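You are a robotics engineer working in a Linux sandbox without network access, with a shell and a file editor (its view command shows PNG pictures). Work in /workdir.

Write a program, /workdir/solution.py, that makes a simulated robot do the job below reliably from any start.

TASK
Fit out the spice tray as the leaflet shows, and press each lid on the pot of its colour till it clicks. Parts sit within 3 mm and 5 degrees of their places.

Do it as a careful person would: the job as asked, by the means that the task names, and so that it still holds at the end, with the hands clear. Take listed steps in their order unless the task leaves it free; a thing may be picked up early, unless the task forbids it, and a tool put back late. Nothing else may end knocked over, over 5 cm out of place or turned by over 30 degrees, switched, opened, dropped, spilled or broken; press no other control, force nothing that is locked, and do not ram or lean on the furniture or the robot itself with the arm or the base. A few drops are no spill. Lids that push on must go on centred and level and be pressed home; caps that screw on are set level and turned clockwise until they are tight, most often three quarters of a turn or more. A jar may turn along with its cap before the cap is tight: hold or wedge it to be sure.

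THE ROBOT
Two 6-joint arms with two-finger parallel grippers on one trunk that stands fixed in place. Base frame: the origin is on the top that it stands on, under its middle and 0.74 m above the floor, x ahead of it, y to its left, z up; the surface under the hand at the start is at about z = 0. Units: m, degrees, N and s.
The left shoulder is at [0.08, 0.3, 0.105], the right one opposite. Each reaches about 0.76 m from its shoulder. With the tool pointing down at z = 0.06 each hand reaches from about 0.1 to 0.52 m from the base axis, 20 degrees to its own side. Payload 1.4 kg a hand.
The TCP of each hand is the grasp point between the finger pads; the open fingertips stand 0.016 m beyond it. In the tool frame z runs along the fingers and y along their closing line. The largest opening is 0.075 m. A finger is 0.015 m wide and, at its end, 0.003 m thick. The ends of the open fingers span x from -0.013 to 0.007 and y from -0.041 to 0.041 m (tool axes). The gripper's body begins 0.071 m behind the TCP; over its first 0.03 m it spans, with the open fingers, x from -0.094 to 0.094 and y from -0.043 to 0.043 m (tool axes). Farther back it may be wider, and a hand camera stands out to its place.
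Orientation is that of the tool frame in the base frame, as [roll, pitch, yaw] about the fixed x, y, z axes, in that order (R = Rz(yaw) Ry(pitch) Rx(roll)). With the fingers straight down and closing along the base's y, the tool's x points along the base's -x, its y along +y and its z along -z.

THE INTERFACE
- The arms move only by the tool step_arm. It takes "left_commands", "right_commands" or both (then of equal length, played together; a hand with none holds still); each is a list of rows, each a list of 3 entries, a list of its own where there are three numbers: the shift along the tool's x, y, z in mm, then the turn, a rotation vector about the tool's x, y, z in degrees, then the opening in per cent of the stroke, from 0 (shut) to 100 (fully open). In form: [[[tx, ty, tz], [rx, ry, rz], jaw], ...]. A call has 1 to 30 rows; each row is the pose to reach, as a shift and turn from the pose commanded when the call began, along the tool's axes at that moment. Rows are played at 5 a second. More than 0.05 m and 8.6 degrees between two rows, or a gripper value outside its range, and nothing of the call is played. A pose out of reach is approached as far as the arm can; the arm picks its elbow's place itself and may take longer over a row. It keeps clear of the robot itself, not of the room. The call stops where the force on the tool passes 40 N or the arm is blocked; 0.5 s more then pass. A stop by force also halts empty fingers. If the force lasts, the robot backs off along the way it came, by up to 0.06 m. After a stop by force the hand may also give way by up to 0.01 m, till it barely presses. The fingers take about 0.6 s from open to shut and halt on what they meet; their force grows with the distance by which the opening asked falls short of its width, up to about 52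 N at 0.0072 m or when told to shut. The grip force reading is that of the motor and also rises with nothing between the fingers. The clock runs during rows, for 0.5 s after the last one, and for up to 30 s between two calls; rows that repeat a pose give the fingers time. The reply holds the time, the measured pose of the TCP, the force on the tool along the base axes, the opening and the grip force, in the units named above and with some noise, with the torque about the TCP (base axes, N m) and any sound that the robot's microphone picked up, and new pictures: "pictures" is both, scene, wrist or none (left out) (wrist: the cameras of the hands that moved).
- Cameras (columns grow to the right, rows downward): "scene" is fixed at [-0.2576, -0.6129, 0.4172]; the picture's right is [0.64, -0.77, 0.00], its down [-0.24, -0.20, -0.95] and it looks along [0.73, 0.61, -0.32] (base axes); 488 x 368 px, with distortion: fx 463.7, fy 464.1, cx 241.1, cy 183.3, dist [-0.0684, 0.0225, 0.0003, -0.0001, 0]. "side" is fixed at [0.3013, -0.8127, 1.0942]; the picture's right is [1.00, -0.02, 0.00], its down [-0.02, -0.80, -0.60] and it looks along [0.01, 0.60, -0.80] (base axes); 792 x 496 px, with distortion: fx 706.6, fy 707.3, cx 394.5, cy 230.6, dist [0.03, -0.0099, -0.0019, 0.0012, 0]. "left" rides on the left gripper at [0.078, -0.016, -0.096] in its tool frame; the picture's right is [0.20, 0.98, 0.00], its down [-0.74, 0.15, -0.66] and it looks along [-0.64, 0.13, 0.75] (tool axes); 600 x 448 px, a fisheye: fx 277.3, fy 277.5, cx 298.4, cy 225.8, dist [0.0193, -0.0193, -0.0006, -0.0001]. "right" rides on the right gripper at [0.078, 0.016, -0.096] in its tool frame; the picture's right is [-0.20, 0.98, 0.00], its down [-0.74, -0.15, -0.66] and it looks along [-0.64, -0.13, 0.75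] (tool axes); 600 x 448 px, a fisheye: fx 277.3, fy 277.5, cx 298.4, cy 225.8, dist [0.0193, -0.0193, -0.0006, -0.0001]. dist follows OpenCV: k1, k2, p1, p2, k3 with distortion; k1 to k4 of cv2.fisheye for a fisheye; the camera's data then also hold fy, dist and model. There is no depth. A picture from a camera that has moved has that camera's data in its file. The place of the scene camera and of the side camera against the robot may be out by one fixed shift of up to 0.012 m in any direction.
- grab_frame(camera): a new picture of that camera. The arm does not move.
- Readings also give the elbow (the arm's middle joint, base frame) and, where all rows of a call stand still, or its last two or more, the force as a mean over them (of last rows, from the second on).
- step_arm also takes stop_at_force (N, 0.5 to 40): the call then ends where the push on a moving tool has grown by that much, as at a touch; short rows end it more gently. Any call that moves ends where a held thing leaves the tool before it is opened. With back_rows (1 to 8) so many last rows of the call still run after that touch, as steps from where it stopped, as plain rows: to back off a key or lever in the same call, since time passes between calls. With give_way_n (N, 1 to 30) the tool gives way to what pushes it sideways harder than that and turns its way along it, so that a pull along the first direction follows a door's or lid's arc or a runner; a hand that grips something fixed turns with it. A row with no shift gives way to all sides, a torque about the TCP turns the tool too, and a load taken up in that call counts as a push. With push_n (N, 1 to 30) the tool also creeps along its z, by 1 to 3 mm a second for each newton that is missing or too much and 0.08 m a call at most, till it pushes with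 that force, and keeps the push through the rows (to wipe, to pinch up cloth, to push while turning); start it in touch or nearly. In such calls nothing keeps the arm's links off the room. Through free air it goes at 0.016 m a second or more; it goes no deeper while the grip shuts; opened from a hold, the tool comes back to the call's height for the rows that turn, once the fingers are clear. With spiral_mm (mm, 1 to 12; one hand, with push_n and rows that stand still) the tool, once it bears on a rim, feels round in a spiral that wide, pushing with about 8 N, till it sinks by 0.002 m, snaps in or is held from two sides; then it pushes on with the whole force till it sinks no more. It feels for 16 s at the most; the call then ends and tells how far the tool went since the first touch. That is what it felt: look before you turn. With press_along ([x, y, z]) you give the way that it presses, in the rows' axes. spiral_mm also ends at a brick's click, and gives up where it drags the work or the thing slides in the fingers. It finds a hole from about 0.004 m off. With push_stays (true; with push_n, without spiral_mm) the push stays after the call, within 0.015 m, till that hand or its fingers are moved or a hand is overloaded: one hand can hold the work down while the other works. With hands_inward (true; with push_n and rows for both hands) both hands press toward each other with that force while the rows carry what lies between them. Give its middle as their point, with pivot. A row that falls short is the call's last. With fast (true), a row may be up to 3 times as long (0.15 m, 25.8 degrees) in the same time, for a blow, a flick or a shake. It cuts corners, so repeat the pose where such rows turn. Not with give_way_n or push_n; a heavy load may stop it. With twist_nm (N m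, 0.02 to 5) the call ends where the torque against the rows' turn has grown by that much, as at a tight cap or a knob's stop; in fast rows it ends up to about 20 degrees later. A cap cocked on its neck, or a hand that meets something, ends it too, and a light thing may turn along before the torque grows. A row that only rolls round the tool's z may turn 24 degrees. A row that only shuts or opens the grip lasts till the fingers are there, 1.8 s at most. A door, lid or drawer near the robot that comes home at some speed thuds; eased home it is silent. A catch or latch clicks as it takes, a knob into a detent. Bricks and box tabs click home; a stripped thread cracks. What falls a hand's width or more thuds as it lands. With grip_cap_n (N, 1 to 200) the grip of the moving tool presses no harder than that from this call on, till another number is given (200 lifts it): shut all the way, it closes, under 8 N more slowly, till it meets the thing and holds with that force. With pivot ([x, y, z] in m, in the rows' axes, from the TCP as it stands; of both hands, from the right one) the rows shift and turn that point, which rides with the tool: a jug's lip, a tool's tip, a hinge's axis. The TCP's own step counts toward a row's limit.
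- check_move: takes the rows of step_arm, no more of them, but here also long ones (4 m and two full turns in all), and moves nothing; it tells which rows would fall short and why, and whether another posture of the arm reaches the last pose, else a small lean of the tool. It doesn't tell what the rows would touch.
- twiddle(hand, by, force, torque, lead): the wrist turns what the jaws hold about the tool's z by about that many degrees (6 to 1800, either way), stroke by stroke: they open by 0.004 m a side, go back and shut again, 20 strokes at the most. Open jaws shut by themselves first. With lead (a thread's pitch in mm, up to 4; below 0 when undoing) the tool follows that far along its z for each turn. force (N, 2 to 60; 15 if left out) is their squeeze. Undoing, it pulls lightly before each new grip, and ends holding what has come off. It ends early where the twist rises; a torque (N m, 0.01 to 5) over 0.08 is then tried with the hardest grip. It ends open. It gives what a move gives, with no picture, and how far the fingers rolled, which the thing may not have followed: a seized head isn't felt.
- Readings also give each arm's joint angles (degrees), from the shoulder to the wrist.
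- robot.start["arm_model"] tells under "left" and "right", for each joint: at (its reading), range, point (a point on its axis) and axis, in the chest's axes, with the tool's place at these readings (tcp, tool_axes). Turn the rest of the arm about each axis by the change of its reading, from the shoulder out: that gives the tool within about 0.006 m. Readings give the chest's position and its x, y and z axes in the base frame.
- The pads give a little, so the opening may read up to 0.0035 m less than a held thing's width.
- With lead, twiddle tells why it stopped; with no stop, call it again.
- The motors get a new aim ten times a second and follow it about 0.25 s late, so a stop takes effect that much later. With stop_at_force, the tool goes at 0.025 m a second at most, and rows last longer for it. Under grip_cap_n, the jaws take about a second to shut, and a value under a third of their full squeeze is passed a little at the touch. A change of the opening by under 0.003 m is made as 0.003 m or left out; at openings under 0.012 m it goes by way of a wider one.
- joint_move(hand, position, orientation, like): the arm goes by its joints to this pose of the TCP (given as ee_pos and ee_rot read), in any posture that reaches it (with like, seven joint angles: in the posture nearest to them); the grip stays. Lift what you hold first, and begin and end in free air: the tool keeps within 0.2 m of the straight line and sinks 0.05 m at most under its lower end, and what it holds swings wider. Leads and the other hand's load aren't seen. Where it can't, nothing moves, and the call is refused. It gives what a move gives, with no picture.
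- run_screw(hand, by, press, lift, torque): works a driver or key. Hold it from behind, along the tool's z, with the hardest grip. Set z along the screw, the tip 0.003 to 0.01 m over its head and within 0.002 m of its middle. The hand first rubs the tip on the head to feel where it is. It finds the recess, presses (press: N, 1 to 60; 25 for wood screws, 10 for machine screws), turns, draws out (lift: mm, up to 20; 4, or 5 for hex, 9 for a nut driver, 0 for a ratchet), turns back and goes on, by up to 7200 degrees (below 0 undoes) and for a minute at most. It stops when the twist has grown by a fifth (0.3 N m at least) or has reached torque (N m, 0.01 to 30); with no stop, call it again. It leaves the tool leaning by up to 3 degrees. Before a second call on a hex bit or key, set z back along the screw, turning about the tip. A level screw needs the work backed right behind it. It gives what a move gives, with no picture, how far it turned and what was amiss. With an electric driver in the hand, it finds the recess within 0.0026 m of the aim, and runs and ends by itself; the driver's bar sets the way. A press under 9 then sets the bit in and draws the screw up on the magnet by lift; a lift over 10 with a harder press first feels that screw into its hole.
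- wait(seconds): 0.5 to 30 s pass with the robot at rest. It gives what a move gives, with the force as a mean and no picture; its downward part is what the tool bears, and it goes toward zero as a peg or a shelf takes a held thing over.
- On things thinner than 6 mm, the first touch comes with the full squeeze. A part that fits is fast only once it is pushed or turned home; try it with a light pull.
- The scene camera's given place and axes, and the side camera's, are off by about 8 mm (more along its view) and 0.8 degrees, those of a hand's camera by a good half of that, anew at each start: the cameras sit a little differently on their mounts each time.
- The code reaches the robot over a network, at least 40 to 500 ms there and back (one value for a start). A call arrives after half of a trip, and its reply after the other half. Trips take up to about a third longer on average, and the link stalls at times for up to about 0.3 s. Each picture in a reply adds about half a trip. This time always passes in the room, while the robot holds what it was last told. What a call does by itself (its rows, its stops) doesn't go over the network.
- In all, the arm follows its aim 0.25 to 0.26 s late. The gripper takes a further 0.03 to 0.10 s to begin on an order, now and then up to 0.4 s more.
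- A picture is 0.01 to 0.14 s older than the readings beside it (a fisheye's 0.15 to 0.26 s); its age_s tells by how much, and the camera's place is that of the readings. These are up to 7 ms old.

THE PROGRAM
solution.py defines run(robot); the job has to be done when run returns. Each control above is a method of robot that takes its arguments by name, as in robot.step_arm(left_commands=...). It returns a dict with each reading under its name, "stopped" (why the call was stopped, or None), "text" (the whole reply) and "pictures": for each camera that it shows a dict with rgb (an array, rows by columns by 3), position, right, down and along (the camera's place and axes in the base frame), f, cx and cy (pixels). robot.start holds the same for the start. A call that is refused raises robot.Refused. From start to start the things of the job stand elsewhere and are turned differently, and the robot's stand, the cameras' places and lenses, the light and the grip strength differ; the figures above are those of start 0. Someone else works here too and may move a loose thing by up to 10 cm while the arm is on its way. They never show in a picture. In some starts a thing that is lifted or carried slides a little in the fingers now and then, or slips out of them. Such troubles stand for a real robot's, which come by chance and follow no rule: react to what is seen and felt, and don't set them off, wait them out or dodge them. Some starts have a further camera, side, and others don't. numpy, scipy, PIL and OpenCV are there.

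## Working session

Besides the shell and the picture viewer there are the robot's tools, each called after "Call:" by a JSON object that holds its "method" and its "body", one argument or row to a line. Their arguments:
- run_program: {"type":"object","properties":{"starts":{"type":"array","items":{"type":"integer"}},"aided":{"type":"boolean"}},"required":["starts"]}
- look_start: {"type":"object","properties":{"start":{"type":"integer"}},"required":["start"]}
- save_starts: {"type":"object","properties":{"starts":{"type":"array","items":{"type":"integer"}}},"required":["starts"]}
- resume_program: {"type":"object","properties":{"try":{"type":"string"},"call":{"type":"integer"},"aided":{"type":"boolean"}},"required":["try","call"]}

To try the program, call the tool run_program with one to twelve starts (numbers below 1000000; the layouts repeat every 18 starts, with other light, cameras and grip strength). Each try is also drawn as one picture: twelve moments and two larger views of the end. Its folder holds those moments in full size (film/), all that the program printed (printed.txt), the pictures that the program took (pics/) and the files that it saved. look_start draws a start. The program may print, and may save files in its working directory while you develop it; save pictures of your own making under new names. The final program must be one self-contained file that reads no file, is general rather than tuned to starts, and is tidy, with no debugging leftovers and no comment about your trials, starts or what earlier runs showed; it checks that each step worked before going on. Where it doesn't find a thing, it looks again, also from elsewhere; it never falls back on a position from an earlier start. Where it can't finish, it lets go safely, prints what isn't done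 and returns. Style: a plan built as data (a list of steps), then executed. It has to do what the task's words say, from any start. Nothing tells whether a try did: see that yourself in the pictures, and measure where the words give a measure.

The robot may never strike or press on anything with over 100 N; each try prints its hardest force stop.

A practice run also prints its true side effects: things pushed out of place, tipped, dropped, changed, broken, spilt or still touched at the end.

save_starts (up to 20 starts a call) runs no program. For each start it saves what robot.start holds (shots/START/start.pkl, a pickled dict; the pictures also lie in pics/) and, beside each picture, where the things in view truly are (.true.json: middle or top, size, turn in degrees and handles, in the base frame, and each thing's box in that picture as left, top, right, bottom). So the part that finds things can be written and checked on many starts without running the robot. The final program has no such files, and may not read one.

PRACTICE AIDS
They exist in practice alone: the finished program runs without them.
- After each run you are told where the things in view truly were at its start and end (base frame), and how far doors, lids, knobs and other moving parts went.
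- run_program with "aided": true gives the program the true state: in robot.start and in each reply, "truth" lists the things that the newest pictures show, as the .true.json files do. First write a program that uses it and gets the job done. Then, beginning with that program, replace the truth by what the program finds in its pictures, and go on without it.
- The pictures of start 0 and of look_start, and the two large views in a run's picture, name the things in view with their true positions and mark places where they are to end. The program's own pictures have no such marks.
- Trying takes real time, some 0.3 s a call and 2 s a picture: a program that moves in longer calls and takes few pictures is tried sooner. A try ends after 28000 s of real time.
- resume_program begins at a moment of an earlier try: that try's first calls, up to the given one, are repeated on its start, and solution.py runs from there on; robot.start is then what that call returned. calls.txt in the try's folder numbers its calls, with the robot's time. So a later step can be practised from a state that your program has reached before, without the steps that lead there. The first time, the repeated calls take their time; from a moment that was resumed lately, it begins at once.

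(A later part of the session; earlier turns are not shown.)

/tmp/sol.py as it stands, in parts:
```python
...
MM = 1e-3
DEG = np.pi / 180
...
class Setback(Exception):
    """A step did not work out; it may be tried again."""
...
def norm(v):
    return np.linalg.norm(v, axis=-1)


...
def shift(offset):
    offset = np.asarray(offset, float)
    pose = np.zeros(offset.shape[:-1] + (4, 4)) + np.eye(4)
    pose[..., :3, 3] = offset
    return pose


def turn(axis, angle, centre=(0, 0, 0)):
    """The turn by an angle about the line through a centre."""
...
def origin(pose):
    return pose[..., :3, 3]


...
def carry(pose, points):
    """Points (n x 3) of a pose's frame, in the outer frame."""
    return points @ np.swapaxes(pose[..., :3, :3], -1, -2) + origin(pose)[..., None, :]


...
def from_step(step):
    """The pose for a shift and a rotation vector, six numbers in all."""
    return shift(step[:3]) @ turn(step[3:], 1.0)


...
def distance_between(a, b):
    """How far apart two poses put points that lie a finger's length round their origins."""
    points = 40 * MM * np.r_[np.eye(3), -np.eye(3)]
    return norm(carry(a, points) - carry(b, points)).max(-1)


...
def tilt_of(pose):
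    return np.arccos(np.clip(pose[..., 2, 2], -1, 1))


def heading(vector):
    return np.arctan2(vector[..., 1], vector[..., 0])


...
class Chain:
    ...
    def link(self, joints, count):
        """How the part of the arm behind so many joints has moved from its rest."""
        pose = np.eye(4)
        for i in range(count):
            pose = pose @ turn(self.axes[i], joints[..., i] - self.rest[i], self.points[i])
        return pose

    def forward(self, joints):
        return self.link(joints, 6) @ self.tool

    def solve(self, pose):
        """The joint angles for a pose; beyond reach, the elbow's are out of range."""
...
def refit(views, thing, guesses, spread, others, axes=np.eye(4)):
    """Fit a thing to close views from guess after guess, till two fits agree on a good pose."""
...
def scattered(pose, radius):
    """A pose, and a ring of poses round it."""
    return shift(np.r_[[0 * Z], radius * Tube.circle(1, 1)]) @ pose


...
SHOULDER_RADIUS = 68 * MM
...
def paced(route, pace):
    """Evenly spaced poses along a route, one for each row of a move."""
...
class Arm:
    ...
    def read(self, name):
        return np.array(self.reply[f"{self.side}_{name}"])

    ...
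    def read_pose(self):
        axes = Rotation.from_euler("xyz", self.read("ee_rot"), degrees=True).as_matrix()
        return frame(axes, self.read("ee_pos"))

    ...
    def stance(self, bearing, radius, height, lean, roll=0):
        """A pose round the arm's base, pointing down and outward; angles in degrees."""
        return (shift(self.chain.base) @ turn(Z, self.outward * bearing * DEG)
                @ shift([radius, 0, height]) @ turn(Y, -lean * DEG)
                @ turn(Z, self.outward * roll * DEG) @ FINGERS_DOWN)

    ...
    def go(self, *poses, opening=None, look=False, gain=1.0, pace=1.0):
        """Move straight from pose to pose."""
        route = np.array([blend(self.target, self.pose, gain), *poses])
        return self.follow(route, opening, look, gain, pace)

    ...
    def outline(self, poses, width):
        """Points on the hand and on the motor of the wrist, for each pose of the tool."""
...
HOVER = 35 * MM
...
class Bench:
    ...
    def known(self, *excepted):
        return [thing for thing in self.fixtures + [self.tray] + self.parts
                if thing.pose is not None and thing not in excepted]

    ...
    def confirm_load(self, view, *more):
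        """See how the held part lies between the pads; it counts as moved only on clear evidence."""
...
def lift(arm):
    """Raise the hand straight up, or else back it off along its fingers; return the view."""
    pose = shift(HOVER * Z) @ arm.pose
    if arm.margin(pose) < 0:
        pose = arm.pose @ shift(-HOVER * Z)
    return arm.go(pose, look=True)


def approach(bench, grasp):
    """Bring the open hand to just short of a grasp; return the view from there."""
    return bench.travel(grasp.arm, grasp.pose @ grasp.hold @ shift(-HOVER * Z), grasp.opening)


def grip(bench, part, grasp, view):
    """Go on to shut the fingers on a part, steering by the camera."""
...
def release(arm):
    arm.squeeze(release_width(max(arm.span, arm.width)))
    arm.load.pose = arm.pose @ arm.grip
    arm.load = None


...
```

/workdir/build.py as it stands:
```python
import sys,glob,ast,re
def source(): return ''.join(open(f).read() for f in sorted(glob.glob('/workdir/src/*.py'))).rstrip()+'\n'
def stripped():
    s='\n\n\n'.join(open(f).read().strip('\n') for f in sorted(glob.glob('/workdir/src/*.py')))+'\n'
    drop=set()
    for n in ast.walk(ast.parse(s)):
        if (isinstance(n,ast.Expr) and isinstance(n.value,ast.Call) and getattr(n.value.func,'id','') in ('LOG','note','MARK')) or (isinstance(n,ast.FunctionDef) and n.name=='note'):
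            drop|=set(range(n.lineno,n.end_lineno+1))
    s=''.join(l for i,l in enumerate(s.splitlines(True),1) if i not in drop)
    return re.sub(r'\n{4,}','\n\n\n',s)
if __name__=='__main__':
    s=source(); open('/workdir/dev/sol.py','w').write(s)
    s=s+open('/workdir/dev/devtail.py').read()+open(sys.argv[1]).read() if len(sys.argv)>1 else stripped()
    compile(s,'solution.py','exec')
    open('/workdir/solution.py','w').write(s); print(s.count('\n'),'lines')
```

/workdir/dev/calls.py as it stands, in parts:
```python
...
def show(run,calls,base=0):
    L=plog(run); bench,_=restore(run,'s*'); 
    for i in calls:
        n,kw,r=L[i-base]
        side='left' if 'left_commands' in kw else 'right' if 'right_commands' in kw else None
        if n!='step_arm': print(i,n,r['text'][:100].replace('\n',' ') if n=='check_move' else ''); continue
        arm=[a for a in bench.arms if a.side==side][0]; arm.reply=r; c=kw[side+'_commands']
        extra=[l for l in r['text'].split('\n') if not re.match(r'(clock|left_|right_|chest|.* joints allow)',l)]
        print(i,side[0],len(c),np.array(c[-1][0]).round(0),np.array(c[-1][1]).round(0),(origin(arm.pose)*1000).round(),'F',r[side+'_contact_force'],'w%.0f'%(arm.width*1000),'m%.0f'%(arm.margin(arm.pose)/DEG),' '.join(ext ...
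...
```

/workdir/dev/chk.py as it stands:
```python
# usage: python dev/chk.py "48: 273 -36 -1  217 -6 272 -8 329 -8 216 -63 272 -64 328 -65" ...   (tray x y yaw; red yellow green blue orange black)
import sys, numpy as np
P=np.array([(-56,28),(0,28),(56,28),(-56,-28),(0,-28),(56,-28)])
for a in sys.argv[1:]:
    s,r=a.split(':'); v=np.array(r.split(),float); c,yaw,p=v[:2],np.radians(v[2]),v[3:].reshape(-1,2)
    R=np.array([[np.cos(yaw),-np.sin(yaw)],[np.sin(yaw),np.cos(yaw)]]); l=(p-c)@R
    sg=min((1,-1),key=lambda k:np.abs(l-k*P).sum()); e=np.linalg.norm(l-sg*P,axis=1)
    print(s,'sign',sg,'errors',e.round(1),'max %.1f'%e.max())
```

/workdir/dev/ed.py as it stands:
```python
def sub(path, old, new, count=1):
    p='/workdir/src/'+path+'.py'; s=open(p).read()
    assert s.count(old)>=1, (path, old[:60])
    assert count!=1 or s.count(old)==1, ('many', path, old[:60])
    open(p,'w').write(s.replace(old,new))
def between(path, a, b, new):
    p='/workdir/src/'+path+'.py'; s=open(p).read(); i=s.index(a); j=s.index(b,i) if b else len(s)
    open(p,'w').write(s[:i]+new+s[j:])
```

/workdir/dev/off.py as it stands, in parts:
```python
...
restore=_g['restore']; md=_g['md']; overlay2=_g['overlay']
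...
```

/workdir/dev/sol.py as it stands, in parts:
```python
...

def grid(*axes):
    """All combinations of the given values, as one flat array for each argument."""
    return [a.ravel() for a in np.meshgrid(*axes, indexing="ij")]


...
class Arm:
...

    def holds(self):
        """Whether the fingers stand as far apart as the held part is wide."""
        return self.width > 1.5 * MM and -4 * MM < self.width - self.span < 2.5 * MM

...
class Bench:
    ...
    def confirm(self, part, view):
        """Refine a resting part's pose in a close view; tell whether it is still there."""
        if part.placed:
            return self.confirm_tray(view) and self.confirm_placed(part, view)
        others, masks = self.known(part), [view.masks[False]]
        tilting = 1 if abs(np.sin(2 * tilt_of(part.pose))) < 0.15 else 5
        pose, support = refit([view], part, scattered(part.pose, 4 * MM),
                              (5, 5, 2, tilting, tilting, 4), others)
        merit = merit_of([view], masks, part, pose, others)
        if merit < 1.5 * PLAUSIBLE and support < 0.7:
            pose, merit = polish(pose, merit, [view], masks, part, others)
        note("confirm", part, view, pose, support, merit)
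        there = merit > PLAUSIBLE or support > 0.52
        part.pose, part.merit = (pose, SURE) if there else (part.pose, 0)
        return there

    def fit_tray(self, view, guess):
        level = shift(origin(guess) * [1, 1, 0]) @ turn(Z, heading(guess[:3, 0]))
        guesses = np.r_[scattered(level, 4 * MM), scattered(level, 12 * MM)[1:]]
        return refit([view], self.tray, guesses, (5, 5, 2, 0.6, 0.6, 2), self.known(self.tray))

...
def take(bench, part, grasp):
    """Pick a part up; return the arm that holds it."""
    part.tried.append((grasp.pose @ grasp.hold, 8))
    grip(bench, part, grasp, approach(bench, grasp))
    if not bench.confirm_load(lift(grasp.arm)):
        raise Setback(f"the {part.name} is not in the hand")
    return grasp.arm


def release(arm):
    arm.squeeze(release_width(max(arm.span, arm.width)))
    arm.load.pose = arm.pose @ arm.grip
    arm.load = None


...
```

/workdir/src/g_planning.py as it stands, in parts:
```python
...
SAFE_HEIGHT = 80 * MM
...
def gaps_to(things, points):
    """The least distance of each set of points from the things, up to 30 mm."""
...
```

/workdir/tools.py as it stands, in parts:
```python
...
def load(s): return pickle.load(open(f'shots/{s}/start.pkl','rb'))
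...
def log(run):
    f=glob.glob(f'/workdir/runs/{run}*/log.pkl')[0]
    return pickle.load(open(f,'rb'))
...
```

```bash
cd /workdir; cat src/g_planning.py
```

```text
# ---------------------------------------------------------------- planning grasps and ways

PINCH = np.array([-1, 0, 10]) * MM      # the point between the pads that is put on a thing
FINGERTIP = np.array([0, 0, 16]) * MM
HOVER = 35 * MM
SAFE_HEIGHT = 80 * MM
BARRED = 200                            # the cost of a grasp that is out of the question
SLANT = 22 * MM                         # how much lower a divider's far end goes in than its near end

# The ways to hold each kind of thing: the width between the pads and the point that they pinch
# (mm), the hand's roll about the thing's x and its largest tilt about y (degrees), and a cost.
# The first ones suit the work in the tray; a lying divider is taken by its edges.
EDGE_HOLDS = [(28, (40, 8, 14), -90, 5, 2), (28, (40, -8, 14), 90, 5, 3),
              (28, (-40, 8, 14), -90, 5, 3), (28, (-40, -8, 14), 90, 5, 3)]
HOLDS = {
    "pot": [(44, (0, 0, 36.5), 0, 20, 0), (44, (0, 0, 38.5), 0, 50, 0.5), (44, (0, 0, 30), 0, 180, 2),
            (44, (0, 0, 11), 0, 180, 4)],
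    "lid": [(14, (0, 0, 17.5), 0, 20, 0), (14, (0, 0, 19.5), 0, 40, 0.5), (44, (0, 0, 7), 0, 180, 6)],
    "long divider": [(4, (-12, 0, 20), 0, 40, 0), *EDGE_HOLDS],
    "short divider": [(4, (-24, 0, 21), 0, 40, 0), *EDGE_HOLDS]}

# The tilts (degrees) at which each kind of thing may be let go, and their costs.
RELEASES = {"pot": [(0, 0), (12, 1), (24, 4), (90, 25)],
            "lid": [(0, 0), (15, 0.7), (30, 2.5), (45, 6), (60, 12)],
            "long divider": [(0, 0), (90, 25)], "short divider": [(0, 0), (90, 25)]}


@dataclass
class Grasp:
    arm: Arm
    width: float            # of the thing between the pads
    hold: np.ndarray        # the tool's pose in the thing's frame
    pose: np.ndarray        # the thing's pose, turned so that the hold lies as planned
    opening: float          # of the fingers on their way to the thing
    cost: float


def gaps_to(things, points):
    """The least distance of each set of points from the things, up to 30 mm."""
    gaps = np.full(points.shape[:-1], 30 * MM)
    for thing in things:
        near = norm(points - thing.centre) < thing.radius + 30 * MM
        if near.any():
            local = carry(inverse(thing.pose), points[near])
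            if thing.kind == "tray":
                distance = np.min([solid.distance(local) for solid in thing.solids], 0)
            else:
                distance = thing.distance(local)
            gaps[near] = np.minimum(gaps[near], distance)
    return np.minimum(gaps, points[..., 2]).min(-1)


def excess(value, limit, scale):
    return (np.maximum(value - limit, 0) / scale) ** 2


def reach_cost(arm, poses, way):
    """The cost of poses and of backing off from them by a shift; infinite out of reach."""
    margin = np.minimum(arm.margin(poses), arm.margin(shift(way) @ poses))
    cost = (excess(-margin, -12 * DEG, 6 * DEG) + (arm.chain.solve(poses)[..., 5] / 2) ** 2
            + (tilt_of(poses @ FINGERS_DOWN) / (45 * DEG)) ** 2)
    leeway = 2 * DEG if arm.load else 0
    return np.where((margin > 3 * DEG - leeway) & (tilt_of(poses @ FINGERS_DOWN) < 62 * DEG + leeway),
                    cost, np.inf)


def room_cost(arm, poses, way, width, close, others, leeway):
    """The cost of crowding other things at poses and on the way back from them.

    The hand is meant to come close to some things; it only must not touch those.
    """
    points = arm.outline(poses, width)
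    points = np.concatenate([points + share * way[..., None, :] for share in (0, 0.4, 1)], -2)
    gaps, narrows = gaps_to(others, points), gaps_to(close, points)
    cloths = 0              # they lie a hand's width beyond the boards
    for board in (thing for thing in others if thing.kind == "board"):
        outside = points[..., 1] * np.sign(board.centre[1]) - abs(board.centre[1]) - 0.245
        cloths += 10 * np.any((outside > 0) & (points[..., 2] < 0.06), -1)
    feet = norm((abs(points) - abs(arm.chain.base))[..., :2]) + np.maximum(points[..., 2] - 0.11, 0)
    cost = (excess(-gaps, -14 * MM, 6 * MM) + excess(-narrows, -2.5 * MM, 1.5 * MM)
            + excess(-feet.min(-1), -95 * MM, 12 * MM) + cloths)
    least = 0 if arm.load else 2 * MM
    return np.where((gaps > least - leeway) & (narrows > least - MM), cost, np.inf)


def best_poses(arm, poses, way, width, close, others, cost=0, leeway=0):
    """For each row of a table of tool poses: the cost of its best pose, and which that is."""
    way = way + 0 * origin(poses)
    cost = cost + reach_cost(arm, poses, way)
    total, rows = np.full(cost.shape, np.inf), np.arange(len(cost))[:, None]
    for batch in np.array_split(np.argsort(cost, 1), max(1, cost.shape[1] // 8), 1):
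        due = np.zeros(cost.shape, bool)
        due[rows, batch] = cost[rows, batch] < total.min(1, keepdims=True)
        if due.any():
            total[due] = cost[due] + room_cost(arm, poses[due], way[due], width, close, others, leeway)
    return total.min(1), total.argmin(1)


def spins(thing, count):
    """The turns about its own axis that leave a thing as it is."""
    count = count if thing.round else 2
    return turn(Z, np.arange(count) * 2 * np.pi / count)


def nearest_spin(thing, pose, like):
    """Of the poses that look like the given one, the one turned most like another."""
    options = pose @ spins(thing, 720)
    return options[np.argmax(options[:, :3, 0] @ like[:3, 0] + options[:, :3, 1] @ like[:3, 1])]


def release_width(width):
    """How far the fingers open to let go of a thing of a width."""
    return max(width + 5 * MM, 16 * MM)


def best_puts(arm, thing, holds, width, goals, close, others):
    """For each hold: the cost of setting a thing down at the best of the goals, and that goal."""
    poses, costs = goals
    if not thing.round:
        slanted = poses @ shift(HOVER * Z) @ turn(Y, SLANT / thing.radius / 2)
        costs = costs + reach_cost(arm, slanted @ holds[:, None], 0 * Z)
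    cost, choice = best_poses(arm, poses @ holds[:, None], HOVER * Z, release_width(width),
                              close, others, costs)
    return cost, poses[choice]


def doubt_cost(arm, thing, poses, others):
    """The cost of poses from which a thing is hidden, or from which it was tried in vain."""
    sights = origin(poses @ arm.mount)[..., None, :] - thing.centre
    unseen = gaps_to(others, thing.centre + sights * np.linspace(0.15, 0.9, 12)[:, None]) < 3 * MM
    repeats = sum(cost * (distance_between(poses, tried) < 12 * MM) for tried, cost in thing.tried)
    return np.where(unseen, np.inf, repeats)


def holds_at(point, roll, tilts):
    """The tool's poses in a thing's frame for one way of holding it, at each of the tilts."""
    return shift(np.array(point) * MM) @ turn(X, roll * DEG) @ turn(Y, tilts) @ FINGERS_DOWN @ shift(-PINCH)


def best_grasp(arms, thing, goals, close, others, direct, leeway=0):
    """The best way to take a thing so that it can be set down at one of the goals, or None.

    A direct grasp is one that suits the work in the tray.  With leeway, the fingers open
    less, and may brush what is near.
    """
    options, turned = [], thing.pose @ spins(thing, 36)
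    for arm in arms:
        for width, point, roll, limit, cost in HOLDS[thing.kind][:1 + thing.round if direct else None]:
            tilts = np.arange(-limit, limit + 1, 10 if thing.round else 5) * DEG
            holds = holds_at(point, roll, tilts)
            poses, opening = turned @ holds[:, None], (width + 16) * MM - leeway
            costs, spin = best_poses(arm, poses, -HOVER * poses[..., :3, 2], opening, [thing],
                                     close + others, doubt_cost(arm, thing, poses, close + others), leeway)
            costs += cost + direct * (tilts / (25 * DEG)) ** 2
            able = np.isfinite(costs)
            if able.any():
                costs[able] += best_puts(arm, thing, holds[able], width * MM, goals, close, others)[0]
                best = costs.argmin()
                options.append(Grasp(arm, width * MM, holds[best], turned[spin[best]], opening,
                                     costs[best]))
    return min((grasp for grasp in options if grasp.cost < np.inf), key=lambda grasp: grasp.cost,
               default=None)


def best_handover(giver, taker):
    """The grasp by which one hand takes by its faces the divider that the other holds by its edges."""
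    part, held = giver.load, inverse(giver.grip)
    width, point, *_ = HOLDS[part.kind][0]
    holds = turn(Z, np.pi * (held[0, 3] < 0)) @ holds_at(point, 0, np.array([-20, -10, 0]) * DEG)
    x, y, yaw, slant, roll = grid((0.18, 0.24, 0.3), (-0.06, 0, 0.06), range(0, 360, 15), (-15, 0, 15),
                                  (-55, -45, -35, 35, 45, 55))
    poses = (shift(np.c_[x, y, 0 * x + 0.14])
             @ turn(Z, yaw * DEG) @ turn(Y, slant * DEG) @ turn(X, roll * DEG))
    costs = sum(reach_cost(arm, tools, -2 * HOVER * tools[..., :3, 2])
                for arm, tools in ((giver, poses @ held), (taker, poses @ holds[:, None])))
    hold, pose = np.unravel_index((costs + [[0], [1], [2]]).argmin(), costs.shape)
    return Grasp(taker, width * MM, holds[hold], poses[pose], 22 * MM, costs[hold, pose])


def best_shove(arm, thing, others):
    """The cost, the tool's first pose and the shift with which shut fingers push a thing
    into the open, to where the arm reaches it well."""
    spokes, length = Tube.circle(1, 0.13), thing.radius + 50 * MM
    rings = thing.centre + 0.8 * thing.radius * spokes
    crowding = sum(excess(-gaps_to(others, rings + share * length * spokes[:, None]), -10 * MM, 5 * MM)
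                   for share in np.linspace(0.2, 1, 5))
    ends = thing.centre + length * spokes
    crowding[(norm(ends - arm.chain.base) > 0.46) | (ends[:, 0] < 0.14)] = np.inf
    freest = np.argsort(crowding)[:12]
    tips = thing.centre - (thing.radius + 12 * MM) * spokes[freest] - 3 * MM * Z
    ways = length * spokes[freest]
    yaw, pitch, roll = grid(range(0, 360, 30), (-20, 0, 20), (-15, 0, 15))
    poses = (shift(tips)[:, None] @ turn(Z, yaw * DEG) @ turn(Y, pitch * DEG) @ turn(X, roll * DEG)
             @ FINGERS_DOWN @ shift(-FINGERTIP))
    costs = crowding[freest, None] + room_cost(arm, poses, ways[:, None], 0, [], others, 0)
    costs, choice = best_poses(arm, poses, HOVER * Z, 0, [thing], others,
                               costs + reach_cost(arm, poses, ways[:, None]))
    best = costs.argmin()
    return costs[best], poses[best, choice[best]], ways[best]


def resting_goals(arms, thing, others):
    """Poses in which a thing may be set aside on a free, flat spot, and their costs.

    Spots that both arms reach well come first.  A thing that cannot be stood up in one go
    is laid down so that the next grasp can do it.
    """
    boards = [other for other in others if other.kind == "board"]
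    spots = np.stack(grid(np.arange(0.16, 0.42, 0.015), np.arange(-0.42, 0.42, 0.015), [0.0]), -1)
    patches = spots[:, None] + thing.radius * 1.2 * np.r_[Tube.circle(1, 0.4), [0 * Z]]
    on_board = np.array([gaps_to(boards, patch[:, None] + 10 * MM * Z) < 0 for patch in patches])
    levels = BOARD_TOP * on_board.all(1)
    room = gaps_to([other for other in others if other.kind != "board"],
                   patches + (levels[:, None, None] + 25 * MM) * Z)
    radii = np.array([norm(spots - arm.chain.base) for arm in arms])
    costs = (excess(radii.max(0), 0.3, 0.15) + excess(-radii.min(0), -0.25, 0.05)
             + excess(-room, -25 * MM, 10 * MM))
    costs[(on_board.any(1) != on_board.all(1)) | (room < 4 * MM)] = np.inf
    poses, prices = [], []
    for _ in range(4):
        best = costs.argmin()
        for tilt, price in RELEASES[thing.kind]:
            for sign in {1, 1 - 2 * (tilt > 0)}:
                turns = turn(Z, np.arange(18) * 20 * DEG) @ turn(Y if thing.round else X, sign * tilt * DEG)
                options = thing.rested(shift(spots[best]) @ turns @ shift(-thing.middle), levels[best])
                homeward = unit(arms[radii[:, best].argmin()].chain.base - spots[best])
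                poses.append(options)
                prices.append(costs[best] + price + (tilt >= 90) * 8 * (1 - options[:, :3, 2] @ homeward))
        costs[norm(spots - spots[best]) < 0.07] = np.inf
    return np.concatenate(poses), np.concatenate(prices)


def route_to(arm, pose, opening, others):
    """A way to a pose on which the shoulder lifts the hand and its load over everything."""
    joints = np.linspace(arm.joints + arm.offsets, arm.chain.solve(pose), 21)
    if norm(origin(pose) - origin(arm.pose)) < 20 * MM and np.ptp(joints, axis=0).max() < 15 * DEG:
        return np.array([arm.pose, pose])
    lifts = np.arange(0, 42, 3) * DEG
    raised = joints[:, None] - lifts[:, None] * np.eye(6)[1]
    poses = arm.chain.forward(raised)
    points = arm.outline(poses, max(opening, arm.width))
    if arm.load:
        points = np.concatenate([points, carry(poses @ arm.grip, arm.load.corners)], -2)
    slack = np.minimum(gaps_to(others, points) - 15 * MM, points[..., 2].min(-1) - SAFE_HEIGHT)
    slack[arm.chain.margin(raised - arm.offsets) < np.minimum(
        arm.chain.margin(joints - arm.offsets), 2 * DEG)[:, None] - 1e-6] = -1
    needed = lifts[np.minimum(slack, 0).argmax(1)]
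    smooth = np.max(needed - 1.5 * DEG * abs(np.arange(21) - np.arange(21)[:, None]), 1)
    joints = np.r_[joints[:1], joints - smooth[:, None] * np.eye(6)[1], joints[-1:]]
    return arm.chain.forward(joints)
```

```bash
cd /workdir; cat > dev/t_lift.py <<'E'
import glob,re,pickle,numpy as np
np.set_printoptions(precision=1,suppress=True,linewidth=180)
rows=[]
for d in sorted(glob.glob('/workdir/runs/04[345]_start*')):
    T=open(d+'/dev.txt').read().splitlines(); want={}
    for a,b in zip(T,T[1:]):
        if 'grasp miss' in a and ' load ' in b:
            n=int(a[1:].split()[0]); m=int(b[1:].split()[0]); w=b.split()
            if m==n+1: want[n]=(w[3]+' '+w[4],'left' if w[5]=='l' else 'right')
    f=open(d+'/log.pk','rb'); i=0; prev=None
    while i<=max(want)+1:
        n,kw,r=pickle.load(f)
        if i-1 in want:
            name,s=want[i-1]
            rows.append((d[-12:],i,name,(r[s+'_ee_pos'][2]-prev[s+'_ee_pos'][2])*1000,r[s+'_contact_force'][2],r.get(s+'_mean force',[0,0,9])[2],np.linalg.norm(r[s+'_ft_torque'])*10,'out of reach' in r['text']))
        prev=r; i+=1
for k in('divider','pot','lid'):
    A=np.array([r[3:] for r in rows if k in r[2]],float); print(k,len(A)); print(np.percentile(A,[0,2,50,98,100],axis=0).T)
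for r in rows:
    if r[3]<22 or r[4]<-3.5 or r[7]: print(r)
E
python dev/t_lift.py
```

```text
divider 71
[[ 1.1 24.6 31.3 35.7 37.3]
 [-2.8 -1.5 -0.4  0.8  1. ]
 [-1.  -0.9 -0.5  0.2  9. ]
 [ 0.1  0.1  0.3  0.6  4.7]
 [ 0.   0.   0.   0.   1. ]]
pot 156
[[23.8 27.  31.6 35.9 38.2]
 [-2.4 -1.7 -0.7  0.5  1.8]
 [-1.4 -1.3 -0.8 -0.2 -0. ]
 [ 0.   0.1  0.3  0.7  0.8]
 [ 0.   0.   0.   0.   0. ]]
lid 134
[[21.6 24.3 31.5 34.7 36.4]
 [-1.8 -1.4 -0.3  0.7  1.2]
 [-1.5 -1.2 -0.6 -0.1  0. ]
 [ 0.1  0.1  0.3  0.7  0.8]
 [ 0.   0.   0.   0.   0. ]]
('043_start116', 401, 'black lid', 21.900000000000002, -0.9, -0.37, np.float64(0.768114574786861), False)
('044_start126', 248, 'green lid', 21.6, -0.8, -0.87, np.float64(0.42426406871192857), False)
('045_start129', 26, 'long divider', 1.0999999999999968, -2.8, 9, np.float64(4.73392015141785), True)
```

```bash
cd /workdir; cat > /tmp/e.py <<'E'
import sys; sys.path.insert(0,'/workdir/dev')
from ed import *
sub('a_geometry','''def grid(*axes):''','''def upright(pose):
    """A pose with the same origin and heading, and no tilt."""
    return shift(origin(pose)) @ turn(Z, heading(pose[:3, 0]))


def grid(*axes):''')
sub('h_bench','''        tilting = 1 if abs(np.sin(2 * tilt_of(part.pose))) < 0.15 else 5
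        pose, support = refit([view], part, scattered(part.pose, 4 * MM),
                              (5, 5, 2, tilting, tilting, 4), others)
''','''        guess, axes = part.pose, np.eye(4)
        tilting = (1, 1) if abs(np.sin(2 * tilt_of(guess))) < 0.15 else (5, 5)
        if not part.round and tilt_of(guess) < 15 * DEG:    # seen edge-on, a divider shows no lean
            guess, axes, tilting = upright(guess), upright(guess), (0.1, 1)
        pose, support = refit([view], part, scattered(guess, 4 * MM), (5, 5, 2, *tilting, 4), others, axes)
''')
sub('h_bench','''        level = shift(origin(guess) * [1, 1, 0]) @ turn(Z, heading(guess[:3, 0]))
''','''        level = shift(-origin(guess) * Z) @ upright(guess)
''')
sub('e_arm','''    def holds(self):''','''    def snagged(self):
        """Whether the hand bears more than any one part weighs."""
        return self.bearing < -4 or norm(self.read("ft_torque")) > 0.25

    def holds(self):''')
sub('i_skills','''    part.tried.append((grasp.pose @ grasp.hold, 8))
    grip(bench, part, grasp, approach(bench, grasp))
    if not bench.confirm_load(lift(grasp.arm)):
        raise Setback(f"the {part.name} is not in the hand")
    return grasp.arm
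''','''    part.tried.append((grasp.pose @ grasp.hold, 8))
    grip(bench, part, grasp, approach(bench, grasp))
    arm, start = grasp.arm, grasp.arm.pose
    view = lift(arm)
    if arm.snagged() or distance_between(arm.pose, start) < HOVER / 3:
        arm.go(start, gain=0, pace=0.3)
        release(arm)
        raise Setback(f"the {part.name} does not come free")
    if not bench.confirm_load(view):
        raise Setback(f"the {part.name} is not in the hand")
    return arm
''')
E
python /tmp/e.py; python dev/lint.py 108; grep -B8 -A6 SETBACK runs/045_start143/dev.txt | cut -c1-170; grep -B5 -A8 SETBACK runs/045_start130/dev.txt | cut -c1-170
```

```text
unused top: set()
unused methods/attrs: set() set()
unused in edges {'eye'}
2268 lines
[335 t696] placed green lid l moved [ 0.1 -0.  -0.  -0.   0.  -0. ] z 46.7 tilt 0.3 [0.87]
[335 t696] MISS green lid [-0.54 -0.44  0.  ] [-0.5 -0.7  1.5]
[338 t700] checkpoint s13
[341 t709] find yellow lid [229. 184.  21.] tilt 54 [0.73]
[342 t0] veto left 4.593570568326175
[344 t0] plan yellow lid ('left', np.float64(4.7))
[345 t713] confirm yellow lid l moved [ 1.5 -1.5 -1.5 -0.5 -1.2 -0.4] z 13.3 tilt 54.8 [0.78 0.66]
[346 t714] confirm yellow lid l moved [ 0.5 -0.4 -0.4 -0.3  0.2 -0.2] z 12.9 tilt 54.7 [0.8  0.65]
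[347 t715] SETBACK the hand does not get to the yellow lid
[354 t0] plan yellow lid ('left', np.float64(5.7))
[355 t722] confirm yellow lid l moved [ 0.8  0.7  0.6 -1.   1.9 -0.9] z 13.2 tilt 52.8 [0.89 0.72]
[356 t723] confirm yellow lid l moved [ 0.1  0.5  0.4 -0.2  0.1 -0.2] z 13.6 tilt 52.8 [0.95 0.75]
[357 t724] SETBACK the left arm is in its own way
[363 t0] plan yellow lid ('left', np.float64(6.0))
[364 t731] confirm yellow lid l moved [-0.6 -0.5  1.9  1.9 -2.2  1.8] z 15.9 tilt 54.9 [0.89 0.7 ]
[365 t732] confirm yellow lid l moved [ 0.5  0.2 -0.  -0.4  2.2 -0.3] z 15.5 tilt 52.7 [0.87 0.57]
[367 t735] grasp miss [-0.16  0.02  1.61  0.15 -0.18 -0.25] width 0.0143 51.2
[368 t736] load yellow lid l moved [-0.  0. -0.  0.  0.  0.] z 47.0 tilt 52.6 [0.86 0.88]
[368 t736] put 1.9370870701427343
[266 t550] confirm blue pot r moved [-1.8 -0.5 -0.7 -1.7 -0.6  0.1] z 14.7 tilt 0.9 [0.73 0.57]
[267 t552] confirm blue pot r moved [ 1.2  1.8  0.3 -0.7  0.6 -0.2] z 15.0 tilt 1.7 [0.7  0.63]
[270 t556] grasp miss [ 0.49 -0.   -0.22 -0.    0.09 -0.1 ] width 0.0425 54.7
[271 t558] load blue pot r moved [-0.2 -0.   0.9 -0.   1.   0. ] z 44.1 tilt 2.4 [0.7 0.7]
[271 t558] put 0.9087361116549684
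[272 t560] SETBACK the right arm was stopped: stopped in row 4 (right hand): the held thing left the tool; the commanded pose is now the measured one
[281 t577] find blue pot [ 445. -390.   38.] tilt 88 [0.56]
[281 t577] plan blue pot None
[283 t0] detour blue pot ('right', np.float64(27.9), 0.044, 0.06)
[284 t583] confirm blue pot r moved [ 1.6 -1.2 -1.2 -0.1 -0.3  0.6] z 36.0 tilt 88.1 [0.78 0.73]
[285 t584] confirm blue pot r moved [ 0.   0.5 -0.7  1.2  3.1 -1.5] z 36.5 tilt 91.4 [0.76 0.7 ]
[287 t588] grasp miss [-1.22 -0.01 -1.08 -0.04  0.08  0.01] width 0.0425 54.7
[288 t589] load blue pot r moved [-0.4  0.  -0.8  0.   0.3  0. ] z 67.4 tilt 92.1 [0.75 0.75]
[288 t589] aside 25.861513014726928 [170.5   71.81  21.58] 89.99999999999999
```

```bash
cd /workdir; python dev/chk.py "137: 356 -43 -87 380 15 383 -41 387 -98 324 11 328 -44 331 -100" "143: 349 60 -90 377 117 377 61 376 5 322 116 322 61 321 4" "161: 349 61 -89 377 118 376 63 377 6 320 117 320 62 321 5" "139: 313 -3 -87 337 55 341 0 345 -56 282 53 285 -4 289 -60" "127: 420 -4 -15 373 37 427 23 481 9 359 -16 412 -31 467 -45" "128: 333 -40 -95 365 14 362 -42 356 -97 310 18 305 -38 300 -93" "130: 345 -34 -93 375 21 372 -36 369 -91 319 23 317 -33 313 -88"; sed -i 's/044_start/045_start/' /tmp/st.py; python /tmp/st.py
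cat > dev/t_acc.py <<'E'
import glob,re,pickle,numpy as np
np.set_printoptions(precision=2,suppress=True,linewidth=180)
P=dict(green=(56,28),yellow=(0,28),red=(-56,28),black=(56,-28),orange=(0,-28),blue=(-56,-28)); E={}
for d in sorted(glob.glob('/workdir/runs/045_start*')):
    if '129' in d: continue
    want={}
    for l in open(d+'/dev.txt'):
        m=re.match(r'\[(\d+) .*MISS (\w+) lid \[(.*?)\]',l)
        if m: want[int(m[1])]=(m[2],np.array(m[3].split(),float)[:2])
    f=open(d+'/log.pk','rb')
    for i in range(max(want)+1):
        n,kw,r=pickle.load(f)
        if i in want:
            c,e=want[i]; T={t['name']:t for t in r['truth']}
            if 'spice tray' not in T or c+' pot lid' not in T: continue
            t=T['spice tray']; y=np.radians(t['yaw']); R=np.array([[np.cos(y),np.sin(y)],[-np.sin(y),np.cos(y)]])
            q=R@(np.array(T[c+' pot lid']['centre'])-t['centre'])[:2]*1000
            if q@P[c]<0: q=-q
            E.setdefault(c,[]).append(e-(q-P[c]))
for c,e in E.items(): e=np.array(e); print(c,len(e),e.mean(0),e.std(0),np.linalg.norm(e,axis=1).max())
E
python dev/t_acc.py
```

```text
137 sign 1 errors [1.2 1.1 0.6 1.2 0.5 0.4] max 1.2
143 sign 1 errors [1.  1.  1.4 1.  1.4 0. ] max 1.4
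161 sign 1 errors [1.1 1.8 1.1 0.5 1.8 1.1] max 1.8
139 sign 1 errors [1.2 1.5 1.8 1.5 0.5 1.1] max 1.8
127 sign 1 errors [0.6 0.3 0.6 0.6 0.8 0.6] max 0.8
128 sign 1 errors [1.  1.2 1.2 0.2 0.5 0.4] max 1.2
130 sign 1 errors [1.  1.1 1.1 1.  0.5 1.2] max 1.2
42 first try 42
045_start137 black l [ 0.4 -0. ] 0.69 True leaps 1 / 3 [[-0.1, -0.6, 0.7, 5.3]]
[[-2.2   -1.018 -0.67  -2.39 ]
 [-1.2   -0.69   0.11  -0.96 ]
 [-0.3    0.25   1.     0.   ]
 [ 0.98   0.9    2.09   0.58 ]
 [ 1.472  1.218  2.7    1.856]]
[0.6264 0.652  0.73   0.84  ]
green 28 [0.31 0.37] [0.43 0.59] 1.508870735248812
yellow 30 [ 0.35 -0.12] [0.6  0.55] 1.893339458501303
red 32 [0.19 0.42] [0.41 0.51] 1.658443663548039
black 34 [ 0.41 -0.06] [0.43 0.43] 1.55915602035664
orange 25 [ 0.07 -0.01] [0.49 0.36] 1.0575916035975423
blue 32 [0.17 0.18] [0.54 0.7 ] 2.103449547766687
```

```bash
cd /workdir; cat > dev/t_143.py <<'E'
import pickle,numpy as np,sys
np.set_printoptions(precision=1,suppress=True,linewidth=180)
f=open('/workdir/runs/%s/log.pk'%sys.argv[1],'rb'); a,b=int(sys.argv[2]),int(sys.argv[3])
for i in range(b+1):
    n,kw,r=pickle.load(f)
    if i<a: continue
    c=kw.get('left_commands')
    if n=='check_move': print(i,n,r['text'][:260].replace('\n',' ')); continue
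    if not c: continue
    print(i,n,len(c),np.round(c[-1][0],1),np.round(c[-1][1],1),'pos',np.array(r['left_ee_pos'])*1000,r['left_ee_rot'],'F',r['left_contact_force'],r['left_joint angles'],[l[:230] for l in r['text'].splitlines() if 'reach' in l or 'stopped' in l])
E
python dev/t_143.py 045_start143 342 368
```

```text
342 check_move left hand would fall short: row 1 (row 1: the arm would meet the robot's body; short by 0.059 m and 55.0 degrees; no clear posture reaches the last pose from here; it does with the tool turned by [-6.0, 13.0, -4.0] degrees about the base axes)
343 check_move left hand would fall short: row 1 (row 1: the arm would meet the robot's body; short by 0.05 m and 39.0 degrees; another posture of the arm reaches the last pose)
344 check_move left hand would fall short: row 1 (row 1: the arm would meet the robot's body; short by 0.035 m and 40.0 degrees; another posture of the arm reaches the last pose)
345 step_arm 15 [-21.8 -16.1  51.8] [-32.1   7.2 -62.4] pos [199.5 216.2 113.4] [155.2, 10.4, 114.4] F [4.5, -0.9, 4.6] [57.0, -31.6, 0.0, 132.7, 64.7, 113.0, -9.2] ["left hand out of reach, approached as far as the arm can: row 7 (row 7: the arm would meet the robot's body; short by 0.004 m and 8.0 degrees)"]
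346 step_arm 7 [ -8.1 -33.3  63.2] [-15.    2.4 -29.5] pos [199.5 216.2 113.5] [155.2, 10.5, 114.4] F [3.5, -0.1, 4.3] [57.0, -31.6, 0.0, 132.7, 64.8, 113.0, -9.2] ["left hand out of reach, approached as far as the arm can: row 1 (row 1: the arm would meet the robot's body; short by 0.014 m and 7.0 degrees)"]
347 step_arm 16 [ -7.2 -30.6  78.5] [-14.4   2.4 -29.4] pos [199.5 216.2 113.5] [155.2, 10.5, 114.4] F [3.9, 0.3, 4.4] [57.0, -31.6, 0.0, 132.7, 64.8, 113.0, -9.1] ["left hand out of reach, approached as far as the arm can: row 1 (row 1: the arm would meet the robot's body; short by 0.006 m and 2.0 degrees)"]
348 step_arm 2 [-0.  0.  0.] [ 0.  0. -0.] pos [199.5 216.1 113.5] [155.2, 10.5, 114.5] F [4.6, -0.8, 4.2] [57.0, -31.6, 0.0, 132.7, 64.8, 113.0, -9.1] []
349 step_arm 2 [-4.5  5.6 -2.8] [-1.4 -1.2 -0.3] pos [199.8 215.4 115.3] [154.9, 12.0, 116.5] F [0.9, 0.0, 2.3] [57.1, -32.1, 0.0, 132.5, 64.7, 113.6, -6.9] []
350 step_arm 3 [-0.  0.  0.] [0. 0. 0.] pos [199.7 215.2 115.3] [154.9, 12.2, 116.7] F [2.1, 0.0, 2.0] [57.1, -32.1, 0.0, 132.5, 64.7, 113.6, -6.7] []
353 check_move left hand would fall short: row 1 (row 1: the arm would meet the robot's body; short by 0.095 m and 81.0 degrees; another posture of the arm reaches the last pose)
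354 check_move left hand would fall short: row 1 (row 1: the arm would meet the robot's body; short by 0.066 m and 80.0 degrees; another posture of the arm reaches the last pose)
355 step_arm 18 [  8.5 -42.7  52.6] [  6.7 -10.2 -82.6] pos [198.  213.4 123.8] [155.7, 19.3, 119.7] F [0.4, -0.1, 0.6] [56.6, -37.4, 0.0, 133.0, 63.6, 113.0, -3.8] ["left hand out of reach, approached as far as the arm can: row 2 (row 2: the arm would meet the robot's body; short by 0.003 m and 8.0 degrees)"]
356 step_arm 13 [ 17.3 -40.8  78.3] [  5.5  -3.6 -77. ] pos [198.  213.4 123.8] [155.7, 19.3, 119.7] F [1.4, -1.0, 1.2] [56.6, -37.4, 0.0, 133.0, 63.6, 113.0, -3.8] ["left hand out of reach, approached as far as the arm can: row 1 (row 1: the arm would meet the robot's body; short by 0.008 m and 7.0 degrees)"]
357 step_arm 26 [ 12.1 -30.3  68.6] [  4.5  -2.7 -57.2] pos [198.  213.5 123.8] [155.7, 19.2, 119.7] F [0.7, 0.1, -0.1] [56.6, -37.4, 0.0, 133.0, 63.6, 113.0, -3.8] ["left hand out of reach, approached as far as the arm can: row 1 (row 1: the arm would meet the robot's body; short by 0.003 m and 2.0 degrees)"]
358 step_arm 2 [-0.  0.  0.] [0. 0. 0.] pos [198.  213.5 123.8] [155.7, 19.2, 119.7] F [0.6, -0.6, 1.0] [56.6, -37.4, 0.0, 133.0, 63.6, 113.0, -3.8] []
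359 step_arm 3 [-0.  0.  0.] [0. 0. 0.] pos [198.  213.5 123.7] [155.7, 19.2, 119.7] F [0.4, 0.2, 0.4] [56.6, -37.4, 0.0, 133.0, 63.6, 113.0, -3.8] []
362 check_move left hand would fall short: row 1 (row 1: the arm would meet the robot's body; short by 0.092 m and 27.0 degrees; another posture of the arm reaches the last pose)
363 check_move left hand would fall short: row 1 (row 1: the arm would meet the robot's body; short by 0.065 m and 27.0 degrees; another posture of the arm reaches the last pose)
364 step_arm 8 [ -6.5 -37.5  52.5] [-17.2  20.9  -2.7] pos [201.8 183.7  66.4] [140.6, 3.0, 133.2] F [0.0, 0.2, -0.4] [67.3, -0.2, 0.0, 127.3, 66.3, 127.5, 26.1] []
365 step_arm 3 [-0.3 -2.6 16.9] [-2.5  0.9 -1.4] pos [207.4 188.5  51.2] [138.5, 3.2, 134.7] F [0.2, -0.5, 0.4] [66.2, 2.7, 0.0, 129.3, 62.9, 129.3, 27.5] []
366 step_arm 3 [-1.3  1.3 15.8] [1.7 1.1 0.8] pos [216.2 194.9  41.9] [140.3, 1.5, 134.6] F [-1.4, -0.6, 2.5] [62.4, 2.7, 0.0, 130.9, 58.7, 128.1, 21.8] []
367 step_arm 2 [-0. -0.  0.] [0. 0. 0.] pos [216.2 195.4  41.8] [140.3, 1.5, 134.8] F [-2.0, 1.0, 1.2] [62.3, 2.7, 0.0, 130.9, 58.7, 128.1, 21.9] []
368 step_arm 4 [ -1.2  22.2 -26.9] [0. 0. 0.] pos [216.8 194.7  73.1] [140.3, 1.6, 134.8] F [-0.3, 0.0, -0.8] [62.2, -0.5, 0.0, 126.2, 66.5, 128.1, 21.8] []
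```

```bash
cd /workdir; cat > dev/t_body.py <<'E'
from off import *
import glob
for d in sorted(glob.glob('/workdir/runs/04[45]_start*')):
    if '129' in d or '125' in d: continue
    run=d.split('/')[-1]; bench=restore(run,'s0')[0]; f=open(d+'/log.pk','rb'); i=-1; out=[]
    while True:
        try: n,kw,r=pickle.load(f); i+=1
        except Exception: break
        if n=='step_arm' and "meet the robot" in r['text']:
            a=bench.arms['right_commands' in kw]; a.reply=r; j=a.joints+a.offsets
            sh=origin(a.chain.link(j,1)@shift(a.chain.points[1])); room=norm(origin(a.pose@a.mount)-sh)
            l=[l for l in r['text'].splitlines() if 'meet the robot' in l][0]
            print(run,i,a.side,len(list(kw.values())[0]),(a.joints/DEG).round(0),'room %.0f'%(room/MM),r[a.side+'_contact_force'],l[l.index('(row'):][:100])
E
cd dev; python t_body.py
```

```text
044_start120 192 right 11 [ 22. -47. 136.  72.  88.   5.] room 81 [1.3, -0.9, -0.7] (row 7: the arm would meet the robot's body; short by 0.001 m and 4.0 degrees)
044_start120 193 right 13 [ 22. -47. 136.  72.  88.   5.] room 81 [1.2, 0.0, 0.3] (row 1: the arm would meet the robot's body; short by 0.002 m and 7.0 degrees)
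044_start123 363 left 17 [ 49. -45. 134.  65.  98. -15.] room 80 [0.5, 0.1, 0.1] (row 5: the arm would meet the robot's body; short by 0.001 m and 3.0 degrees)
044_start123 364 left 10 [ 49. -45. 134.  65.  98. -15.] room 80 [0.7, 0.2, 0.2] (row 1: the arm would meet the robot's body; short by 0.011 m and 7.0 degrees)
044_start123 365 left 26 [ 49. -45. 134.  65.  98. -15.] room 80 [-0.3, 0.3, 0.7] (row 1: the arm would meet the robot's body; short by 0.004 m and 2.0 degrees)
044_start126 118 right 22 [ 30. -53. 147.  43.  88. -29.] room 79 [-0.4, 0.4, -0.6] (row 7: the arm would meet the robot's body; short by 0.008 m and 10.0 degrees)
044_start126 119 right 10 [ 30. -53. 147.  43.  88. -29.] room 79 [0.0, 0.7, -0.3] (row 1: the arm would meet the robot's body; short by 0.009 m and 6.0 degrees)
045_start137 157 right 11 [ 31. -36. 133.  62.  88.  -4.] room 74 [0.8, -1.2, 0.3] (row 2: the arm would meet the robot's body; short by 0.003 m and 8.0 degrees)
045_start139 387 left 11 [ 20. -41. 134.  71.  87.   1.] room 79 [-0.2, 0.1, 0.0] (row 9: the arm would meet the robot's body; short by 0.003 m and 5.0 degrees)
045_start139 388 left 11 [ 20. -41. 134.  71.  87.   1.] room 79 [-0.2, 0.5, 0.9] (row 1: the arm would meet the robot's body; short by 0.003 m and 7.0 degrees)
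045_start143 345 left 15 [ 57. -32. 133.  65. 113.  -9.] room 80 [4.5, -0.9, 4.6] (row 7: the arm would meet the robot's body; short by 0.004 m and 8.0 degrees)
045_start143 346 left 7 [ 57. -32. 133.  65. 113.  -9.] room 80 [3.5, -0.1, 4.3] (row 1: the arm would meet the robot's body; short by 0.014 m and 7.0 degrees)
045_start143 347 left 16 [ 57. -32. 133.  65. 113.  -9.] room 80 [3.9, 0.3, 4.4] (row 1: the arm would meet the robot's body; short by 0.006 m and 2.0 degrees)
045_start143 355 left 18 [ 57. -37. 133.  64. 113.  -4.] room 76 [0.4, -0.1, 0.6] (row 2: the arm would meet the robot's body; short by 0.003 m and 8.0 degrees)
045_start143 356 left 13 [ 57. -37. 133.  64. 113.  -4.] room 76 [1.4, -1.0, 1.2] (row 1: the arm would meet the robot's body; short by 0.008 m and 7.0 degrees)
045_start143 357 left 26 [ 57. -37. 133.  64. 113.  -4.] room 76 [0.7, 0.1, -0.1] (row 1: the arm would meet the robot's body; short by 0.003 m and 2.0 degrees)
```

```bash
cd /workdir; cat > /tmp/e.py <<'E'
import sys; sys.path.insert(0,'/workdir/dev')
from ed import *
between('e_arm','    def margin(self, poses):','    def stance(','''    def room(self, joints):
        """How far the hand's camera is from meeting the shoulder."""
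        shoulder = origin(self.chain.link(joints, 1) @ shift(self.chain.points[1]))
        return norm(origin(self.chain.forward(joints) @ self.mount) - shoulder) - SHOULDER_RADIUS

    def margin(self, poses):
        """How far the joints are from their ends at these poses; below 0 out of reach.

        Each mm of room for the hand's camera counts as a degree.
        """
        joints = self.chain.solve(poses)
        return np.minimum(self.chain.margin(joints - self.offsets), self.room(joints) * DEG / MM)

''')
between('g_planning','def route_to(',None,'''def bent_back(way, joint, slack_at):
    """A way in joint angles, with one joint turned back smoothly as far as it takes to leave slack."""
    turns, steps = np.arange(0, 42, 3) * DEG, np.arange(len(way))
    needed = turns[np.minimum(slack_at(way[:, None] - np.outer(turns, np.eye(6)[joint])), 0).argmax(1)]
    smooth = np.max(needed - 1.5 * DEG * abs(steps - steps[:, None]), 1)
    return way - np.outer(smooth, np.eye(6)[joint])


def route_to(arm, pose, opening, others):
    """A way to a pose: the elbow keeps the hand off the shoulder, and that lifts it over everything."""
    def clearance(joints):
        poses = arm.chain.forward(joints)
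        points = arm.outline(poses, max(opening, arm.width))
        if arm.load:
            points = np.concatenate([points, carry(poses @ arm.grip, arm.load.corners)], -2)
        margins = arm.chain.margin(joints - arm.offsets)
        slack = np.minimum(gaps_to(others, points) - 15 * MM, points[..., 2].min(-1) - SAFE_HEIGHT)
        return np.where(margins < np.minimum(margins[:, :1], 2 * DEG) - 1e-6, -1, slack)

    ends = np.array([arm.joints + arm.offsets, arm.chain.solve(pose)])
    if norm(origin(pose) - origin(arm.pose)) < 20 * MM and np.ptp(ends, axis=0).max() < 15 * DEG:
        return np.array([arm.pose, pose])
    room = min(*arm.room(ends) - MM, 18 * MM)
    way = bent_back(np.linspace(*ends, 21), 2, lambda joints: arm.room(joints) - room)
    return arm.chain.forward(np.r_[ends[:1], bent_back(way, 1, clearance), ends[1:]])
''')
E
python /tmp/e.py; python dev/lint.py 108; cat > dev/t_body2.py <<'E'
from off import *
import glob,importlib.util
old=open('/workdir/src_bak12/g_planning.py').read(); old=old[old.index('def route_to'):].replace('def route_to','def old_route'); exec(old,_g if 0 else sol.__dict__)
for run,i0 in (('044_start120',192),('044_start123',363),('044_start126',118),('045_start137',157),('045_start139',387),('045_start143',345),('045_start143',355),('045_start143',100),('045_start143',25)):
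    d='/workdir/runs/'+run; bench=restore(run,'s0')[0]; f=open(d+'/log.pk','rb'); prev=None
    for i in range(i0+1):
        n,kw,r=pickle.load(f)
        if i<i0 and 'left_ee_pos' in r: prev=r
    if n!='step_arm': continue
    a=bench.arms['right_commands' in kw]; a.reply=prev; row=list(kw.values())[0][-1]
    goal=a.read_pose@from_step(np.r_[np.array(row[0])*MM,np.array(row[1])*DEG]); goal=a.chain.forward(a.chain.solve(goal)+a.offsets)
    print(run,i0,(a.joints/DEG).round(0),(a.chain.solve(goal)/DEG).round(0))
    for fn in (sol.old_route,route_to):
        R=fn(a,goal,0.03,bench.known()); P=np.array(paced(R,1)); J=a.chain.solve(P)
        print('   ',len(P),'room',((a.room(J)+SHOULDER_RADIUS)/MM).round(0).astype(int),'zmin %.0f'%(origin(P)[:,2].min()/MM))
E
cd dev; python t_body2.py
```

```text
unused top: set()
unused methods/attrs: set() set()
unused in edges {'eye'}
2278 lines
044_start120 192 [  8. -40. 136.  71.  86.  33.] [ 28. -51. 136.  74.  89.  -2.]
    9 room [120 112 104  97  90  84  79  75  72] zmin 101
    9 room [120 112 104  97  90  84  79  75  72] zmin 101
044_start123 363 [ 48. -35. 131.  70.  93. -44.] [ 52. -31. 140.  56. 112.  44.]
    15 room [121 108  96  85  74  65  58  56  59  66  77  89 101 100 101] zmin 66
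    15 room [117 104  96  93  92  94  95  94  97  95  94  96 101 100 101] zmin 66
044_start126 118 [ 43. -61. 153.  35.  88. -60.] [ -0. -30. 133.  62.  86.  44.]
    21 room [130 119 108  98  87  77  69  62  57  55  57  62  69  79  89 100 111 122 134 145 152] zmin 96
    20 room [130 119 111 105 100  98  98  97  96  97  96  95  97 100 105 112 121 133 145 152] zmin 99
045_start137 157 [ 30. -37. 134.  61.  88.   1.] [ 45. -33. 128.  70.  93. -48.]
    9 room [ 75  77  81  88  96 106 116 127 139] zmin 108
    9 room [ 75  77  81  88  96 106 116 127 139] zmin 108
045_start139 387 [ -1. -46. 132.  79.  82.  35.] [ 24. -40. 133.  72.  89.  -2.]
    9 room [134 126 118 110 102  94  88  82  77] zmin 110
    9 room [134 126 118 110 102  94  88  82  77] zmin 110
045_start143 345 [ 46. -30. 129.  70.  94. -52.] [ 68. -17. 137.  56. 127.  41.]
    13 room [125 112 100  88  79  73  69  71  77  88 101 100 101] zmin 61
    13 room [125 112 100  97  93  98  96  98  96  93 101 100 101] zmin 61
045_start143 355 [ 57. -32. 132.  65. 114.  -6.] [ 41. -57. 156.  45. 105.  62.]
    16 room [ 79  71  64  61  61  66  75  83  91 101 110 120 128 132 132 133] zmin 59
    15 room [ 85  89  88  87  87  82  86  90 100 109 119 127 132 132 133] zmin 59
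045_start143 25 [  5.   9.  92.  66.  92. -60.] [  3.  29.  77.  74.  86. -89.]
    6 room [309 327 345 363 381 387] zmin 82
    6 room [309 327 345 363 381 387] zmin 82
```

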